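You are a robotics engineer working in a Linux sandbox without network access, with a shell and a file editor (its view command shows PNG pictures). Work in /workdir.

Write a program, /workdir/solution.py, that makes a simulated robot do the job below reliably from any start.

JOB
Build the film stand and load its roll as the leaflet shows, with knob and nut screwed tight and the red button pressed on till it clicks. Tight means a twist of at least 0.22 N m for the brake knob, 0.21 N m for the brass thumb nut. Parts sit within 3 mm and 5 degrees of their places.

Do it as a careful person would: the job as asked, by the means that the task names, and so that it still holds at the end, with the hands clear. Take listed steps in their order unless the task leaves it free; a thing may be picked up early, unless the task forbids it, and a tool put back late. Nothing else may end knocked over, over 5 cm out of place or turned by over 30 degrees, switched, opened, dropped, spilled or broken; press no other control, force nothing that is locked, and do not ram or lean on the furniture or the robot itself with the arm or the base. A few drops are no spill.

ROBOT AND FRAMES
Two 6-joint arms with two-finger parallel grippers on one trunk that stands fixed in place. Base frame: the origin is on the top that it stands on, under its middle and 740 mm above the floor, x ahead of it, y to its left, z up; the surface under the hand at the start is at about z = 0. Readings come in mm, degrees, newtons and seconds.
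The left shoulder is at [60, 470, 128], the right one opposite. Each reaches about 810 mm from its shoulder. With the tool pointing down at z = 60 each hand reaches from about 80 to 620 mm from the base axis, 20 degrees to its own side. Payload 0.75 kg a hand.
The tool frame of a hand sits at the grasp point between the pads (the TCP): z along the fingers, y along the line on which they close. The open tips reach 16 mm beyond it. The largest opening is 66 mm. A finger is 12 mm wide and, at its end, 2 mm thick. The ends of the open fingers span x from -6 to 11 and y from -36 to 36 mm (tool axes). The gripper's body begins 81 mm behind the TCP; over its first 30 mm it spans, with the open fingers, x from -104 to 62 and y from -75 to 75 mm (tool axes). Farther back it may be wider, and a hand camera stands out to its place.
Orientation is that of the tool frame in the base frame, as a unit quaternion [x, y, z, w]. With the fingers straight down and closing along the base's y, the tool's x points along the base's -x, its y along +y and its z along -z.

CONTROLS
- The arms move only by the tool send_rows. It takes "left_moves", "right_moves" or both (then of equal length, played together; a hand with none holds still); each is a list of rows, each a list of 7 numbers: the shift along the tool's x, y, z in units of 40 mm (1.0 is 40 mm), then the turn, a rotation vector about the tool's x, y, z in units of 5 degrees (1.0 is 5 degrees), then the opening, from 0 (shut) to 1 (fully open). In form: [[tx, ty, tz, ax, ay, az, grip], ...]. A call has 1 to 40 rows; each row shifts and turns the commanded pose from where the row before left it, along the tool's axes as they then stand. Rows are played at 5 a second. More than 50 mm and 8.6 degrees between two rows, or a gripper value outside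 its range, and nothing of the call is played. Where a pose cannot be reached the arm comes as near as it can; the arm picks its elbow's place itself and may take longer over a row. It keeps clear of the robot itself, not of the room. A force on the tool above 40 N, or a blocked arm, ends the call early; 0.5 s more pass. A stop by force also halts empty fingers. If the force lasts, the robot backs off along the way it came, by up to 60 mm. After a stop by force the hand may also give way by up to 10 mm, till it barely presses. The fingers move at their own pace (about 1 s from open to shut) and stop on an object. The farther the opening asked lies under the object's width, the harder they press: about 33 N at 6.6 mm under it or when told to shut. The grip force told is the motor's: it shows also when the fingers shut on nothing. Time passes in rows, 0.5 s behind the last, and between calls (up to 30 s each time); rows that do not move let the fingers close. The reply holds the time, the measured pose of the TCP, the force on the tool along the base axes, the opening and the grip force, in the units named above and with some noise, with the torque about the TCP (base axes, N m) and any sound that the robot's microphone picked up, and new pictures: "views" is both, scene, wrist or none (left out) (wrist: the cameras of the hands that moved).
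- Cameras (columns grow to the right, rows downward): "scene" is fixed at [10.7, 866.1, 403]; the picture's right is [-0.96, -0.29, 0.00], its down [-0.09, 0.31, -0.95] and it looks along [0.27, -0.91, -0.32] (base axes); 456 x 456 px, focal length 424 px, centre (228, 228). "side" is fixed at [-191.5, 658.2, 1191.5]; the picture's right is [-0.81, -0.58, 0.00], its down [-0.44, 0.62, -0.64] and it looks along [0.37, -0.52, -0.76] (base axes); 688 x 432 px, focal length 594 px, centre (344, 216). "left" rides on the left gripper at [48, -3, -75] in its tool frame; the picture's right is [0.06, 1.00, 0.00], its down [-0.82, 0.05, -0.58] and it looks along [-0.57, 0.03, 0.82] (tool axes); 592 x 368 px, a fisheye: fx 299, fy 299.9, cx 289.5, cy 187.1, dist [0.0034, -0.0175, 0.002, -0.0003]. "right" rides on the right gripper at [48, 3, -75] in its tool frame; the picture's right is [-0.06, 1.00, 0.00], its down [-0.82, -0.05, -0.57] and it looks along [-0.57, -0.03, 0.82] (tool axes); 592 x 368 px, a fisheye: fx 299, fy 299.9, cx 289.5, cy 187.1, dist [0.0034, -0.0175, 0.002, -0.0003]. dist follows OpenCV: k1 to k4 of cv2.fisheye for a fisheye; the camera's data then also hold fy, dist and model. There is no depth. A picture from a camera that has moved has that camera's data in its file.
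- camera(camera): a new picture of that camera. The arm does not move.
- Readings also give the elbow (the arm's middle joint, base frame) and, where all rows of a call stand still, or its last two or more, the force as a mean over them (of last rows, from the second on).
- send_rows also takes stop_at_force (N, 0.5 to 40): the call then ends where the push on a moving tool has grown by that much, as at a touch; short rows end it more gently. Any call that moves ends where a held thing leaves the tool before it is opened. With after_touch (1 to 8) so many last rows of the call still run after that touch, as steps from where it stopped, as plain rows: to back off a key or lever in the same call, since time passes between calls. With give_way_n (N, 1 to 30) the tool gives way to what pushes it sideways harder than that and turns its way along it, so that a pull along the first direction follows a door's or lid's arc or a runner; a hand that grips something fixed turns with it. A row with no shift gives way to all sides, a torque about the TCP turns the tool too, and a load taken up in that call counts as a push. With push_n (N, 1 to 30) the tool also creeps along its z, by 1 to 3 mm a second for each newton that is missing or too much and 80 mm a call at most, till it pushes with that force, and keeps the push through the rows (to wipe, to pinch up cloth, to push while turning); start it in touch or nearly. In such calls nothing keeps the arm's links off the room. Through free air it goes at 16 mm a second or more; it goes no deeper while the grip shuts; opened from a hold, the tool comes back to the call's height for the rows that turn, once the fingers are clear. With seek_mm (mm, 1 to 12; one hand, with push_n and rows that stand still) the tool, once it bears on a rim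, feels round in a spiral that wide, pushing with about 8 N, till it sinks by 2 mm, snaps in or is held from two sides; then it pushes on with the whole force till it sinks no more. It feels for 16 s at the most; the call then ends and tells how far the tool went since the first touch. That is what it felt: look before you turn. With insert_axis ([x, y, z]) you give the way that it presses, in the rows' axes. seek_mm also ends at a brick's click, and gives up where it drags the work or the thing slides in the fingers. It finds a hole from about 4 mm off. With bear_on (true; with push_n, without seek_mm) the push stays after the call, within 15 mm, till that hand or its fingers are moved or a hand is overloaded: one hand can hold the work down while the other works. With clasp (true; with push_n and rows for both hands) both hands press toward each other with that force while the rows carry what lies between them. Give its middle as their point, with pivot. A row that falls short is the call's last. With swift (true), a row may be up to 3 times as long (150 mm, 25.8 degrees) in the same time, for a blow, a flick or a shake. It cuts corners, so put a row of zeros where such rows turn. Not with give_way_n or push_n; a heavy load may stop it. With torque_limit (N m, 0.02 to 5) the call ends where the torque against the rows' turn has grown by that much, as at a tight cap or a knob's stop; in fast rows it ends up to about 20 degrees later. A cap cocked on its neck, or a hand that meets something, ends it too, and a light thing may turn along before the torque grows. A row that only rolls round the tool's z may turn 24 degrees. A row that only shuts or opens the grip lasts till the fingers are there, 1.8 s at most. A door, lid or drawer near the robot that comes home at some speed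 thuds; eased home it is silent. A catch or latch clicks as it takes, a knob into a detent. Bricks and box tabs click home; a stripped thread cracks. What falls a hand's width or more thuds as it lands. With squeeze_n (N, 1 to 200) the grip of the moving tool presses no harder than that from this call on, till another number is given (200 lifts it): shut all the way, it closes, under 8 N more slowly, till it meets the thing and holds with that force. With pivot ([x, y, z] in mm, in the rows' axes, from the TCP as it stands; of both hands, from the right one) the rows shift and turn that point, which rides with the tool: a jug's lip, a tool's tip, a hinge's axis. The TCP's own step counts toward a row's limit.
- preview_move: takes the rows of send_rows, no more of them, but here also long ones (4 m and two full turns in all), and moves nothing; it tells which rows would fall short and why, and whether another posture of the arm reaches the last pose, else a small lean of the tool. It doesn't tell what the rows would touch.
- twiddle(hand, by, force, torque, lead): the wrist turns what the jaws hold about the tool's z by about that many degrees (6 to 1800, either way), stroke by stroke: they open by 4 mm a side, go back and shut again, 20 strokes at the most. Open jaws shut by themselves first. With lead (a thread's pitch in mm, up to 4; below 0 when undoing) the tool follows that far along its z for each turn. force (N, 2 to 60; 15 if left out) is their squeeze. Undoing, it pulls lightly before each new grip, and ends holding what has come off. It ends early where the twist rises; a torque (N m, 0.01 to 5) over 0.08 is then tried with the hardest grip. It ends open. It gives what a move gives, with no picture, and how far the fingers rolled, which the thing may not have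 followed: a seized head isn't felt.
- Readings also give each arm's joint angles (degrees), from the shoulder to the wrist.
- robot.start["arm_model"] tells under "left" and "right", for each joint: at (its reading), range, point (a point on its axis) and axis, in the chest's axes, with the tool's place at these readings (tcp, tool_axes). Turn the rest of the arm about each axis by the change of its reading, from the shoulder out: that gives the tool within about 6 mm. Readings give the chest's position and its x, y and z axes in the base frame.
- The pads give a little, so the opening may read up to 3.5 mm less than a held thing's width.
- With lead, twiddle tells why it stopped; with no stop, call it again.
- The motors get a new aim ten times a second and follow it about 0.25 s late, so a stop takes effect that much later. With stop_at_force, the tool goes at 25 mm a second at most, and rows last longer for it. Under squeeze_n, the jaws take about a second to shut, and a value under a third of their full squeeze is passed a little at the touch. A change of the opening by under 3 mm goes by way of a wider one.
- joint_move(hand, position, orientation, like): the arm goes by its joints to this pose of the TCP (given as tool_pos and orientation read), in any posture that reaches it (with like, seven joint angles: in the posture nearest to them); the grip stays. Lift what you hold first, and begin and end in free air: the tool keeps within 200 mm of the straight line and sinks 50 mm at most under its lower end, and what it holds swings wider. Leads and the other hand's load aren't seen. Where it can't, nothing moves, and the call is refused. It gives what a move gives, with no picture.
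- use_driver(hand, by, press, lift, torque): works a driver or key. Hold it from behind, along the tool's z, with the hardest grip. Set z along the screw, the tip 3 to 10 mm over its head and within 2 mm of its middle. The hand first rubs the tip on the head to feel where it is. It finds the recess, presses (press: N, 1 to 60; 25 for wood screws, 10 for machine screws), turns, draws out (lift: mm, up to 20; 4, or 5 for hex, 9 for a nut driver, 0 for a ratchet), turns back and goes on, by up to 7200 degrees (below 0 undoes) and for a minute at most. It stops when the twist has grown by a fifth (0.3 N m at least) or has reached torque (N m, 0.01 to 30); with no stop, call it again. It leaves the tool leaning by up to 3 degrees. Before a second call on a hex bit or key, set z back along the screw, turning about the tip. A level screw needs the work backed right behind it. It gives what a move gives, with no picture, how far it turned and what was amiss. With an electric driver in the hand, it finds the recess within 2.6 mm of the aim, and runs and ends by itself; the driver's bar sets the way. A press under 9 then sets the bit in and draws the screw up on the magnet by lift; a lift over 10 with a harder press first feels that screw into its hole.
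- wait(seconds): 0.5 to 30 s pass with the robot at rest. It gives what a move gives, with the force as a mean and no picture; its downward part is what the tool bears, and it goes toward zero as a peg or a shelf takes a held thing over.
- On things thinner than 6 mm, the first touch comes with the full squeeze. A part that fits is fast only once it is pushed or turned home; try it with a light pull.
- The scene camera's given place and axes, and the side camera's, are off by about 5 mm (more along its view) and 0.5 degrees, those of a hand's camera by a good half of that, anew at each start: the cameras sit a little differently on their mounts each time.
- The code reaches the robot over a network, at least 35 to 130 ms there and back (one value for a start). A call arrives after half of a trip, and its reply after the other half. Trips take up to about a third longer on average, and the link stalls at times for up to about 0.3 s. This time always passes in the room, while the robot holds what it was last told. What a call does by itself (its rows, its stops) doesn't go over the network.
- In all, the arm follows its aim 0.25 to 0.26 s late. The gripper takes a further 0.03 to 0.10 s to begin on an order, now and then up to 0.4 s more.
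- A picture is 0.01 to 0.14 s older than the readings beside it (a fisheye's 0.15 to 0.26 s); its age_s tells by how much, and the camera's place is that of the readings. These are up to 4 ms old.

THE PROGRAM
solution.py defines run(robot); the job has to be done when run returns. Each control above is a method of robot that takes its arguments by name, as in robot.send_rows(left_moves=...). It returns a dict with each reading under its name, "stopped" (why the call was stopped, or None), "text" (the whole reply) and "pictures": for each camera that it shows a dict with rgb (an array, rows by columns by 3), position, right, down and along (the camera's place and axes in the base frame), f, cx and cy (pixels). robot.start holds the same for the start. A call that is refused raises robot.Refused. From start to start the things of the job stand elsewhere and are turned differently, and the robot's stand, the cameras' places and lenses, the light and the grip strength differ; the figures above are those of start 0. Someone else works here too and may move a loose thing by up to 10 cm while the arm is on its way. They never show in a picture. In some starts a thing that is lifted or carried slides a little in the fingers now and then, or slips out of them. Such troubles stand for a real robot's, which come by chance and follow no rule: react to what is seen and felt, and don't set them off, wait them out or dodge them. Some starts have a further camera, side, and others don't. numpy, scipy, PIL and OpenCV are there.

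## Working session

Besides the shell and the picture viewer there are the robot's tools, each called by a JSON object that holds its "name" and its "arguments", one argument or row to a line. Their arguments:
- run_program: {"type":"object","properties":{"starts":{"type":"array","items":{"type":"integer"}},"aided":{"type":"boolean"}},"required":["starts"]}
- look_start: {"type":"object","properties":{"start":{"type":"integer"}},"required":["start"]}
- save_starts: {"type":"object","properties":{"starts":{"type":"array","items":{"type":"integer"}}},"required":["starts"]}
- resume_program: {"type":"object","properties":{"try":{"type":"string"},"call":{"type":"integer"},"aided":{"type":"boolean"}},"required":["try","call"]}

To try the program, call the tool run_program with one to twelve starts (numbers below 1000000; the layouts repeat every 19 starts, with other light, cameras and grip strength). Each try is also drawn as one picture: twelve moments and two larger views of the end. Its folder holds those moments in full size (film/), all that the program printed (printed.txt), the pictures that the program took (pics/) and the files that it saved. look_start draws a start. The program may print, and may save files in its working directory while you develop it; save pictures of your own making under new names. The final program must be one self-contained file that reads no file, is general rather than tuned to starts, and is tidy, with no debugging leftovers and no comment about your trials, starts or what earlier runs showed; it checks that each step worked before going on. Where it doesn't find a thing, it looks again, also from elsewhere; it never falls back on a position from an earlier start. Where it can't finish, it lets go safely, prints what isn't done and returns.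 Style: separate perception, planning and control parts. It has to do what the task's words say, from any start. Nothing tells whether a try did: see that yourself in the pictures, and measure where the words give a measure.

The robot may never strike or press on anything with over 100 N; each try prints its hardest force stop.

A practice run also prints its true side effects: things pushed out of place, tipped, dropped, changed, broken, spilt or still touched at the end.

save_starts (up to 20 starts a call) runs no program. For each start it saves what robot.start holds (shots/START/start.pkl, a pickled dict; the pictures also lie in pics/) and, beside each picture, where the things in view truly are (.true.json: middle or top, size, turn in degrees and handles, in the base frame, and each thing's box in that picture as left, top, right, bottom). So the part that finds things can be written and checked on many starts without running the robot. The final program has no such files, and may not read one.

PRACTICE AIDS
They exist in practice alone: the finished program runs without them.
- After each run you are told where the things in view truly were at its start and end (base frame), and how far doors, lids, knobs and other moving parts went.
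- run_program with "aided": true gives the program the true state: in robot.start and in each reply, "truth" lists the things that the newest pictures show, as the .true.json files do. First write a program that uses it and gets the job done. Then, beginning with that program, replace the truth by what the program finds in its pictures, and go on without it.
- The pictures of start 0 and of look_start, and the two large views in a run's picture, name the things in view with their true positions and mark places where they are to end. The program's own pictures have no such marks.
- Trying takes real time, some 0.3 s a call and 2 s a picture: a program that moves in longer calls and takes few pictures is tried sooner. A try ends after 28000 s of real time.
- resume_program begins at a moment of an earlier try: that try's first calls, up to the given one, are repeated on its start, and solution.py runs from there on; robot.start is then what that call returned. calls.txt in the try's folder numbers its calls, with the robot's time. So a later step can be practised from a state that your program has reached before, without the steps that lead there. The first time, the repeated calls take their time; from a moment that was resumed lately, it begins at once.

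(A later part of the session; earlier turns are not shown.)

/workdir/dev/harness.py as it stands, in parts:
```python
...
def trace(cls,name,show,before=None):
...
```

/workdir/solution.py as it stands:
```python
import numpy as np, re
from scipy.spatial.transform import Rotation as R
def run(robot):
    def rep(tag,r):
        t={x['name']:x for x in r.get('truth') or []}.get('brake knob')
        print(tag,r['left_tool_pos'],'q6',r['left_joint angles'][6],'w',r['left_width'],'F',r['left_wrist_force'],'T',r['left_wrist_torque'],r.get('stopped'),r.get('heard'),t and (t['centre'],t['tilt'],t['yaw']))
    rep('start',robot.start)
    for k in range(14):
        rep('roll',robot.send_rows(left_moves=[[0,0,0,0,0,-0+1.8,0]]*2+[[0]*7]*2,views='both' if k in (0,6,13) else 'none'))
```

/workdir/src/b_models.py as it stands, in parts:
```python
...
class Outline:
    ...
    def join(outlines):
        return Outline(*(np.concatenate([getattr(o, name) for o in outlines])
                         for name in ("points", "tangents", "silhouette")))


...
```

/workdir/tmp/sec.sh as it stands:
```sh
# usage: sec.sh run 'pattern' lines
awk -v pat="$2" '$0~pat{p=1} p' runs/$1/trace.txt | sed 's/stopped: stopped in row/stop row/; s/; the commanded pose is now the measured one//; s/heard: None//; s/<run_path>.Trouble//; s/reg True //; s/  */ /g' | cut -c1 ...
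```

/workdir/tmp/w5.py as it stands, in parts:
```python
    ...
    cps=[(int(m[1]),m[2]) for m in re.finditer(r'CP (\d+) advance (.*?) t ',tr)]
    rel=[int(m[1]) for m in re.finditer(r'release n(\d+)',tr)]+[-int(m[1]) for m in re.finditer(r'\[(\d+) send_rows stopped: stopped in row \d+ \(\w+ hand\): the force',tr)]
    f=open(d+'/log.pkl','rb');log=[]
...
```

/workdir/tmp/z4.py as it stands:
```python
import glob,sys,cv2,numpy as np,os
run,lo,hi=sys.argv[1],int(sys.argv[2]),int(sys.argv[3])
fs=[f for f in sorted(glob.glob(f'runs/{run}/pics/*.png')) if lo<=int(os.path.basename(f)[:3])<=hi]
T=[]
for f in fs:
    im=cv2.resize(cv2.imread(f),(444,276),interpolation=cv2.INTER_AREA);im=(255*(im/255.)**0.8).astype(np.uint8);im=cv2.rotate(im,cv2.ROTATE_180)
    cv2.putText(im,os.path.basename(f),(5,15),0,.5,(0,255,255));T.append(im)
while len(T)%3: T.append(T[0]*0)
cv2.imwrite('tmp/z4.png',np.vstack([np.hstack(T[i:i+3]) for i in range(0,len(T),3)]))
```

```bash
cd /workdir && cat > tmp/z6.py <<'EOF'
import re,glob,sys,numpy as np
for name in ('brake knob','thumb nut'):
  G=[];E=[];fin=[]
  for d in sorted(glob.glob('runs/030_start*')+glob.glob('runs/035_start*')+glob.glob('runs/022_start*')):
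    tr=open(d+'/trace.txt').read()
    secs=[s for s in re.split(r'(?=^CP )',tr,flags=re.M) if re.match(r'CP \d+ advance .*'+name,s) and 'twist_on' in s]
    for s in secs:
        for st in re.split(r'(?=   set_opening)',s)[1:]:
            z=[float(x) for x in re.findall(r'at \[ *\S+ +\S+ +([\d.]+) *\]',st)]
            if len(z)>1: G.append(z[0]);E.append(min(z))
        w=[float(x) for x in re.findall(r'twist_on .* w (\S+)',st)]
        tw=re.findall(r'twist_on n\d+ (\S+)',st)
        fin.append('%s z%.1f w%.1f>%.1f t%s'%(d[5:],z[-1],w[0],w[-1],tw[-1]))
  G,E=np.array(G),np.array(E)
  print(name,len(G),'grip',np.percentile(G,[0,5,50,95,100]).round(1),'end',np.percentile(E,[0,5,50,95,100]).round(1),'creep',np.percentile(G-E,[0,5,50,95,100]).round(1))
  print('  '+'\n  '.join(fin))
EOF
python3 tmp/z6.py; grep twist_on runs/035_start38/trace.txt | tail -4; grep -E "plan " runs/035_start38/trace.txt | tail -3
cat > dev/x_knob.py <<'EOF'
import numpy as np, re
def run(robot):
    s=robot.start
    side=min(('left','right'),key=lambda h:abs(s[h+'_tool_pos'][2]-165))
    def rep(tag,r):
        T={x['name']:x for x in r.get('truth') or []}
        print(tag,'z',r[side+'_tool_pos'][2],'q6',r[side+'_joint angles'][6],'w',r[side+'_width'],'T',r[side+'_wrist_torque'][2],r.get('stopped'),r.get('heard'),[(T[k]['centre'][2],T[k]['yaw']) for k in ('brake knob','brass thumb nut','bridge bar') if k in T])
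    rep('start',s)
    for k in range(16):
        rep('roll',robot.send_rows(**{side+'_moves':[[0,0,0,0,0,0.5,0]]*2+[[0]*7]*2},views='scene' if k%3==0 else 'none'))
EOF
cp dev/x_knob.py solution.py
```

```text
brake knob 176 grip [161.  162.6 164.  166.  170.6] end [157.8 159.6 162.5 164.6 168.7] creep [0.  0.7 1.4 4.  6. ]
  022_start10 z162.5 w35.4>35.4 t0.41
  022_start11 z164.0 w35.2>35.2 t0.58
  022_start15 z165.6 w35.3>35.3 t0.51
  022_start16 z162.8 w35.3>35.3 t0.39
  022_start17 z162.9 w35.1>35.1 t0.45
  022_start18 z158.4 w35.4>36.2 t0.41
  022_start5 z162.5 w35.4>35.4 t0.40
  022_start9 z163.9 w35.2>35.2 t0.37
  030_start24 z163.1 w35.3>35.3 t0.40
  030_start27 z163.2 w35.3>35.3 t0.40
  030_start28 z162.3 w35.2>35.2 t0.41
  030_start29 z163.5 w35.3>35.3 t0.42
  030_start30 z164.7 w35.2>35.2 t0.53
  030_start31 z161.0 w35.2>35.2 t0.41
  030_start33 z163.5 w35.6>35.4 t0.53
  030_start34 z163.3 w35.4>35.4 t0.41
  030_start35 z164.5 w35.1>35.1 t0.53
  030_start36 z164.1 w35.3>35.6 t0.42
  030_start37 z158.0 w35.3>33.2 t0.64
  030_start37 z163.7 w35.7>35.7 t0.42
  035_start38 z163.0 w35.2>35.2 t0.36
  035_start52 z162.4 w35.4>35.4 t0.39
  035_start55 z163.9 w35.2>35.2 t0.56
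thumb nut 176 grip [160.5 162.5 163.9 165.8 171.8] end [158.9 160.2 162.4 164.4 167. ] creep [0.4 0.9 1.4 2.9 4.8]
  022_start10 z163.5 w28.3>28.6 t0.39
  022_start11 z162.5 w28.3>28.3 t0.42
  022_start15 z163.6 w28.3>28.3 t0.51
  022_start16 z162.5 w28.1>28.4 t0.52
  022_start17 z163.5 w28.2>28.2 t0.44
  022_start18 z164.0 w28.2>27.7 t0.43
  022_start5 z158.9 w28.3>27.4 t0.61
  022_start9 z160.3 w28.2>27.2 t0.60
  030_start24 z163.5 w28.1>28.4 t0.48
  030_start27 z162.0 w28.2>28.5 t0.50
  030_start28 z161.5 w28.8>28.4 t0.42
  030_start29 z163.9 w28.1>28.4 t0.49
  030_start30 z162.4 w29.0>28.5 t0.43
  030_start31 z164.6 w28.2>28.2 t0.41
  030_start33 z160.5 w28.8>27.2 t0.54
  030_start34 z162.8 w28.2>28.3 t0.47
  030_start35 z163.5 w28.1>28.4 t0.50
  030_start36 z159.6 w28.3>26.3 t0.62
  030_start37 z161.5 w28.3>28.3 t0.46
  035_start38 z161.9 w28.2>28.5 t0.48
  035_start52 z164.4 w28.1>28.1 t0.42
  035_start55 z161.7 w28.2>28.2 t0.50
   twist_on n483 0.08 q6 -137 w 28.2 at [  0.7 -40.7 163.2] Fz 13
   twist_on n487 0.29 q6 -25 w 28.2 at [ -1.  -42.2 162.1] Fz -1
   twist_on n488 0.47 q6 -21 w 28.3 at [ -1.2 -42.  162. ] Fz 9
   twist_on n489 0.48 q6 -16 w 28.5 at [ -1.3 -42.2 161.9] Fz 8
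   plan left b-12 h13 c1.8 
   plan right b-12 h11 c1.6 
   plan left b36 h12 c3.0 
```

{"name": "resume_program", "arguments": {
  "try": "035_start38",
  "call": 345,
  "aided": true
}}

```text
start 38: the program ran to its end; ended at 671 s after 16 calls; force stops 0; side effects: fs knob is still touched; picture: runs/037_start38/film.png
truly, at the start (base frame, mm): brake disc middle [259.0, 97.0, 16.0], turned -36.0 degrees; lower core plug middle [469.0, 238.0, 24.0], turned -46.0 degrees; bundling film roll middle [513.0, -300.0, 52.0], turned 158.0 degrees; upper core plug middle [418.0, -349.0, 20.0], turned 176.0 degrees; collar middle [303.0, -213.0, 20.0], turned -107.0 degrees; guide roller middle [321.0, 328.0, 56.0], turned 98.0 degrees; bridge bar middle [156.0, -21.0, 5.0], turned -59.0 degrees; brake knob middle [445.0, 343.0, 13.0], turned -145.0 degrees; brass thumb nut middle [499.0, -150.0, 20.0], turned -167.0 degrees; film catch button middle [510.0, 322.0, 21.0], turned 16.0 degrees; film stand base middle [403.0, 0.0, 82.0], turned -90.0 degrees; film stand board middle [383.0, 0.0, 13.0], turned -90.0 degrees; film stand leaflet middle [643.0, 0.0, 133.0], turned -90.0 degrees
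truly, at the end (base frame, mm): brake disc middle [403.0, 40.0, 30.0], turned -22.0 degrees; lower core plug middle [403.0, 40.0, 45.0], turned -59.0 degrees; bundling film roll middle [403.0, 40.0, 82.0], turned 39.0 degrees; upper core plug middle [402.0, 41.0, 119.0], turned -44.0 degrees; collar middle [403.0, -39.0, 34.0], turned -89.0 degrees; guide roller middle [403.0, -39.0, 86.0], turned 99.0 degrees; bridge bar middle [403.0, 1.0, 137.0], turned -89.0 degrees; brake knob middle [403.0, 41.0, 152.0], turned -101.0 degrees; brass thumb nut middle [499.0, -150.0, 20.0], turned -167.0 degrees; film catch button middle [510.0, 322.0, 21.0], turned 16.0 degrees; film stand base middle [403.0, 1.0, 82.0], turned -90.0 degrees; film stand board middle [383.0, 0.0, 13.0], turned -90.0 degrees; film stand leaflet middle [643.0, 0.0, 133.0], turned -90.0 degrees
start z 162.1 q6 -38.8 w 35.2 T 0.39 None None [(153.0, -26.0), (20.0, -167.0), (137.0, -89.0)]
roll z 162.0 q6 -43.7 w 35.2 T 0.39 None None [(153.0, -31.0), (20.0, -167.0), (137.0, -89.0)]
roll z 162.0 q6 -48.3 w 35.4 T 0.43 None None [(153.0, -36.0), (20.0, -167.0), (137.0, -89.0)]
roll z 161.9 q6 -53.2 w 35.4 T 0.49 None None [(153.0, -41.0), (20.0, -167.0), (137.0, -89.0)]
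roll z 161.9 q6 -58.3 w 35.4 T 0.49 None None [(153.0, -46.0), (20.0, -167.0), (137.0, -89.0)]
roll z 161.9 q6 -63.1 w 35.4 T 0.51 None None [(153.0, -51.0), (20.0, -167.0), (137.0, -89.0)]
roll z 161.8 q6 -68.1 w 35.4 T 0.54 None None [(152.0, -56.0), (20.0, -167.0), (137.0, -89.0)]
roll z 161.8 q6 -72.6 w 35.4 T 0.58 None None [(152.0, -60.0), (20.0, -167.0), (137.0, -89.0)]
roll z 162.1 q6 -77.4 w 35.4 T 0.6 None None [(152.0, -65.0), (20.0, -167.0), (137.0, -89.0)]
roll z 162.0 q6 -82.8 w 35.4 T 0.56 None None [(152.0, -70.0), (20.0, -167.0), (137.0, -89.0)]
roll z 161.9 q6 -86.9 w 35.4 T 0.67 None None [(152.0, -74.0), (20.0, -167.0), (137.0, -89.0)]
roll z 161.9 q6 -91.5 w 35.4 T 0.76 None None [(152.0, -78.0), (20.0, -167.0), (137.0, -89.0)]
roll z 161.8 q6 -96.6 w 35.4 T 0.78 None None [(152.0, -83.0), (20.0, -167.0), (137.0, -89.0)]
roll z 161.7 q6 -101.3 w 35.5 T 0.88 None None [(152.0, -88.0), (20.0, -167.0), (137.0, -89.0)]
roll z 161.7 q6 -105.9 w 35.5 T 0.89 None None [(152.0, -92.0), (20.0, -167.0), (137.0, -89.0)]
roll z 161.7 q6 -110.6 w 35.5 T 0.92 None None [(152.0, -96.0), (20.0, -167.0), (137.0, -89.0)]
roll z 161.7 q6 -115.4 w 35.7 T 1.05 None None [(152.0, -101.0), (20.0, -167.0), (137.0, -89.0)]
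```

```bash
cd /workdir && cp bak/solution_034.py solution.py; for r in 030_start33 030_start36 022_start5 022_start9; do echo == $r; awk '/advance brass thumb nut/{p=1} /advance red button/{p=0} p' runs/$r/trace.txt | grep -E "set_opening|twist_on|find_on_rod|stopped" | sed 's/stopped: stopped in row/stop row/; s/; the commanded pose is now the measured one//; s/  */ /g' | cut -c1-100 | tail -17; done
```

```text
== 030_start33
 twist_on n512 0.03 q6 -137 w 28.8 at [ 0.3 -40.1 164.4] Fz 7
 [513 send_rows stop row 16 (right hand): the torque grew by the amount asked heard: None]
 twist_on n516 0.34 q6 -8 w 28.4 at [ -0.9 -40.3 162.8] Fz 10
 twist_on n517 0.32 q6 -4 w 28.8 at [ -1. -40.3 162.6] Fz 6
 twist_on n518 0.23 q6 2 w 29.0 at [ -1.8 -41.4 162.3] Fz 7
 twist_on n519 0.31 q6 7 w 28.6 at [ -2.5 -41.6 162.4] Fz 7
 twist_on n520 0.28 q6 12 w 28.2 at [ -3.6 -42.2 162.4] Fz 5
 twist_on n521 0.19 q6 18 w 28.4 at [ -2.8 -41.2 161.8] Fz 0
 twist_on n522 0.28 q6 22 w 28.4 at [ -2.3 -40.8 161.7] Fz 7
 twist_on n523 0.26 q6 27 w 28.4 at [ -2.1 -40.7 161.1] Fz 12
 twist_on n524 0.32 q6 32 w 28.8 at [ -2.4 -40.6 160.9] Fz 8
 twist_on n525 0.25 q6 37 w 28.4 at [ -3.6 -40.4 161.1] Fz 6
 twist_on n526 0.17 q6 43 w 27.8 at [ -4.9 -40.4 161. ] Fz 7
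 twist_on n527 0.28 q6 47 w 27.8 at [ -5.8 -40.3 161. ] Fz 8
 twist_on n528 0.21 q6 52 w 27.2 at [ -7.4 -39.7 160.6] Fz 9
 twist_on n529 0.54 q6 56 w 27.2 at [ -7.4 -39.3 160.5] Fz 10
 find_on_rod n534 [-0. 0.1 -0.2 0. ] true ([353.0, -40.0, 150.0], 0, -45.0)
== 030_start36
 twist_on n546 0.20 q6 -6 w 28.3 at [ -3. -42.4 161.1] Fz 2
 twist_on n547 0.33 q6 -1 w 28.0 at [ -3.6 -42.8 160.9] Fz 14
 twist_on n548 0.39 q6 3 w 28.0 at [ -4.2 -43. 161. ] Fz 8
 twist_on n549 0.25 q6 9 w 27.4 at [ -5.4 -43.6 160.9] Fz 7
 twist_on n550 -0.02 q6 15 w 27.7 at [ -4.9 -42.4 160.9] Fz 15
 twist_on n551 0.19 q6 19 w 28.0 at [ -4.4 -41.4 160.9] Fz 0
 twist_on n552 0.33 q6 24 w 28.3 at [ -4. -40.6 160.8] Fz 8
 twist_on n553 0.17 q6 30 w 28.0 at [ -4.4 -40.4 160.7] Fz 0
 twist_on n554 0.25 q6 34 w 28.0 at [ -4.9 -39.8 160. ] Fz 8
 twist_on n555 0.32 q6 39 w 28.0 at [ -5.4 -39.9 160.1] Fz 3
 twist_on n556 0.07 q6 45 w 27.7 at [ -6. -39.4 159.9] Fz 2
 twist_on n557 0.19 q6 50 w 27.7 at [ -4.7 -38.8 159.9] Fz 15
 twist_on n558 0.17 q6 54 w 27.4 at [ -5.4 -38.1 159.9] Fz 1
 twist_on n559 0.21 q6 59 w 26.9 at [ -6.4 -37.6 159.9] Fz 0
 twist_on n560 0.17 q6 65 w 26.3 at [ -7.7 -36.4 159.6] Fz -0
 twist_on n561 0.62 q6 67 w 26.3 at [ -8. -36.2 159.6] Fz 0
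 find_on_rod n566 [-0.1 -0.1 0.2 0. ] true ([403.0, -39.0, 150.0], 0, 144.0)
== 022_start5
 twist_on n497 0.11 q6 -10 w 28.3 at [ -2.3 -42.3 161.2] Fz 6
 twist_on n498 0.13 q6 -5 w 28.3 at [ -2. -41.7 160.8] Fz 2
 twist_on n499 0.26 q6 -1 w 28.3 at [ -1.8 -41.2 160.6] Fz 4
 twist_on n500 0.30 q6 4 w 28.8 at [ -1.9 -40.9 160.4] Fz 6
 twist_on n501 0.31 q6 9 w 29.0 at [ -2.2 -40.9 160.3] Fz 4
 twist_on n502 0.37 q6 14 w 28.5 at [ -3.5 -41.1 160.4] Fz 7
 twist_on n503 -0.01 q6 21 w 28.3 at [ -3.1 -40.5 160.1] Fz 13
 twist_on n504 0.17 q6 25 w 28.3 at [ -2.9 -40.3 159.7] Fz 0
 twist_on n505 0.22 q6 29 w 28.3 at [ -2.7 -40.1 159.4] Fz 3
 twist_on n506 0.30 q6 34 w 28.5 at [ -2.8 -40. 159.1] Fz 7
 twist_on n507 0.22 q6 40 w 28.8 at [ -3.1 -39.7 159. ] Fz 6
 twist_on n508 0.13 q6 45 w 28.3 at [ -4.4 -39.7 159.2] Fz 0
 twist_on n509 0.19 q6 50 w 27.8 at [ -5.6 -39.2 158.9] Fz 6
 twist_on n510 0.32 q6 54 w 27.8 at [ -6.4 -38.8 158.9] Fz 11
 twist_on n511 0.31 q6 59 w 27.4 at [ -7.4 -38.5 158.9] Fz 0
 twist_on n512 0.61 q6 63 w 27.4 at [ -7.5 -38.2 158.9] Fz 3
 find_on_rod n517 [0.2 0. 0.4 0. ] reg True true ([353.0, -39.0, 150.0], 0, 162.0)
== 022_start9
 twist_on n510 0.27 q6 -12 w 28.0 at [ -2.2 -43. 161.6] Fz 14
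 twist_on n511 0.18 q6 -6 w 28.2 at [ -2.5 -43.1 161.6] Fz 4
 twist_on n512 0.21 q6 -1 w 28.2 at [ -2.1 -42. 161.7] Fz 8
 twist_on n513 0.34 q6 3 w 28.2 at [ -1.7 -41. 161.4] Fz 12
 twist_on n514 0.39 q6 8 w 28.5 at [ -1.9 -40.9 161.3] Fz 1
 twist_on n515 0.20 q6 14 w 28.5 at [ -2.6 -40.9 161.3] Fz 11
 twist_on n516 0.25 q6 18 w 28.2 at [ -3.2 -41. 161.1] Fz 10
 twist_on n517 0.36 q6 23 w 28.0 at [ -3.8 -41.2 160.9] Fz 4
 twist_on n518 0.18 q6 29 w 28.2 at [ -3. -40.4 160.8] Fz 1
 twist_on n519 0.37 q6 33 w 28.2 at [ -1.9 -39.8 160.6] Fz 3
 twist_on n520 0.36 q6 38 w 28.5 at [ -2.7 -39.9 160.6] Fz 1
 twist_on n521 0.23 q6 44 w 28.2 at [ -3.8 -39.5 160.7] Fz 12
 twist_on n522 0.20 q6 49 w 28.0 at [ -4.4 -39.2 160.2] Fz 1
 twist_on n523 0.26 q6 53 w 27.8 at [ -5.2 -38.9 160.4] Fz 14
 twist_on n524 0.27 q6 59 w 27.5 at [ -6.3 -38.4 160.5] Fz 5
 twist_on n525 0.60 q6 62 w 27.2 at [ -7. -38.2 160.3] Fz 4
 find_on_rod n530 [ 0.1 0.3 0.4 -0. ] reg True true ([353.0, -39.0, 150.0], 0, -108.0)
```

```bash
cd /workdir && sed -n 25,120p src/a_geometry.py; cat tmp/ed1.py; cat tmp/v9.py; python3 - <<'EOF'
import re,glob,numpy as np
M=[]
for d in sorted(glob.glob('runs/02[12]_start*')+glob.glob('runs/03[05]_start*')):
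    tr=open(d+'/trace.txt').read()
    for name in ('brake knob','thumb nut'):
        secs=[s for s in re.split(r'(?=^CP )',tr,flags=re.M) if re.match(r'CP \d+ advance .*'+name,s) and 'twist_on' in s]
        if secs:
            tw=[float(x) for x in re.findall(r'twist_on n\d+ (\S+)',secs[0])][:10]
            M.append((np.mean(tw),np.std(tw)))
M=np.array(M);print(len(M),np.percentile(M[:,0],[0,10,50,90,100]).round(3),np.median(M[:,1]))
EOF
python3 tmp/z4.py 034_start52 40 112
```

```text
# Geometry
# ======================================================================================

def unit(v):
    v = np.asarray(v, float)
    return v / np.maximum(np.linalg.norm(v, axis=-1, keepdims=True), 1e-9)


def cross(a, b):
    """The cross product along the last axis; quicker than numpy's for small arrays."""
    a, b = np.asarray(a), np.asarray(b)
    return a[..., [1, 2, 0]] * b[..., [2, 0, 1]] - a[..., [2, 0, 1]] * b[..., [1, 2, 0]]


def turn(vector):
    """Rotation matrix of a rotation vector."""
    return cv2.Rodrigues(np.radians(np.asarray(vector, float)))[0]


def turn_vector(matrix):
    return Rotation.from_matrix(matrix).as_rotvec(degrees=True)


def about_y(angle):
    c, s = np.cos(np.radians(angle)), np.sin(np.radians(angle))
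    return np.array([[c, 0, s], [0, 1, 0], [-s, 0, c]])


def about_z(angle):
    c, s = np.cos(np.radians(angle)), np.sin(np.radians(angle))
    return np.array([[c, -s, 0], [s, c, 0], [0, 0, 1]])


def angle_between(a, b):
    return float(np.degrees(np.arccos(np.clip(unit(a) @ unit(b), -1, 1))))


def swing(a, b):
    """The least rotation that takes direction a to direction b."""
    axis = cross(a, b)
    if np.linalg.norm(axis) < 1e-9:
        axis = cross(a, [0.6, 0.8, 0.1])
    return turn(unit(axis) * angle_between(a, b))


def pose(position=(0, 0, 0), rotation=None):
    result = np.eye(4)
    result[:3, 3] = position
    if rotation is not None:
        result[:3, :3] = rotation
    return result


def invert(p):
    return pose(-p[:3, :3].T @ p[:3, 3], p[:3, :3].T)


def apply(p, points):
    return np.asarray(points, float) @ p[:3, :3].T + p[:3, 3]


def shifted(p, vector):
    """The pose moved along the base axes."""
    return pose(vector) @ p


def raised(p, height):
    return shifted(p, UP * height)


def step(six):
    """Pose of a shift and a rotation vector."""
    return pose(six[:3], turn(six[3:]))


def difference(a, b):
    """Shift and rotation vector that lead from pose a to pose b, in the axes of a."""
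    d = invert(a) @ b
    return np.r_[d[:3, 3], turn_vector(d[:3, :3])]


def between(a, b, share):
    return a @ step(difference(a, b) * share)


def distance(a, b):
    return float(np.linalg.norm(a[:3, 3] - b[:3, 3]))


def turned_about(p, point, rotation):
    """The pose turned about a point, both given in the base frame."""
    return pose(point, rotation) @ pose(-np.asarray(point, float)) @ p

def sub(f,a,b,n=1):
    s=open('src/'+f).read();assert s.count(a)>=1,(f,a);assert n==0 or s.count(a)==n,(f,a,s.count(a));open('src/'+f,'w').write(s.replace(a,b))
def cut(f,a,b,new):
    s=open('src/'+f).read();i=s.index(a);j=s.index(b,i) if b else len(s);open('src/'+f,'w').write(s[:i]+new+s[j:])
exec(open('tmp/w6.py').read().split("if __name__")[0])
TN={'film roll':'bundling film roll','red button':'film catch button'}
for run in sys.argv[1:]:
    st,shots=survey_data(run);V=Vision(st);truth={}
    if os.path.exists(f'runs/{run}/log.pkl'):
        f=open(f'runs/{run}/log.pkl','rb');truth={t['name']:t for _ in range(36) for t in pickle.load(f)[2].get('truth') or []}
    if not truth: truth={t['name']:t for f in glob.glob('shots/%s/pics/*.true.json'%run.split('start')[1]) for t in json.load(open(f))['things']}
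    t0=time.time();n=[0];_r=register
    def register(*a,_r=_r):
        f=_r(*a);n.append(0 if f is None else f.support);return f
    sc,views=V.first_scene([shots[:5],shots[5:]]);register=_r;find_parts(PARTS,views,sc);o=[]
    off=np.array(truth['film stand base']['centre'])[:2]-sc.stand[:2,3] if 'film stand base' in truth else np.zeros(2)
    for p in PARTS:
        t=truth.get(TN.get(p.name,p.name))
        if t is None: o.append(p.name+' no truth');continue
        if p not in sc.loose: o.append('%s MISSING %s t%d'%(p.name,t['centre'],t['tilt']));continue
        w=sc.loose[p];d=p.middle(w)-t['centre']+np.r_[off,0];tl=angle_between(w[:3,2],UP)
        if np.linalg.norm(d)>5 or abs(tl-t['tilt'])>4: o.append('%s d%s t%.0f/%d'%(p.name,d.round(),tl,t['tilt']))
    print(run,'%.0fs'%(time.time()-t0),'off',off.round(),'sup',' '.join('%d'%(100*x) for x in n[1:11]),'; '.join(o),flush=True)
55 [0.035 0.045 0.053 0.068 0.187] 0.024269322199023193
```

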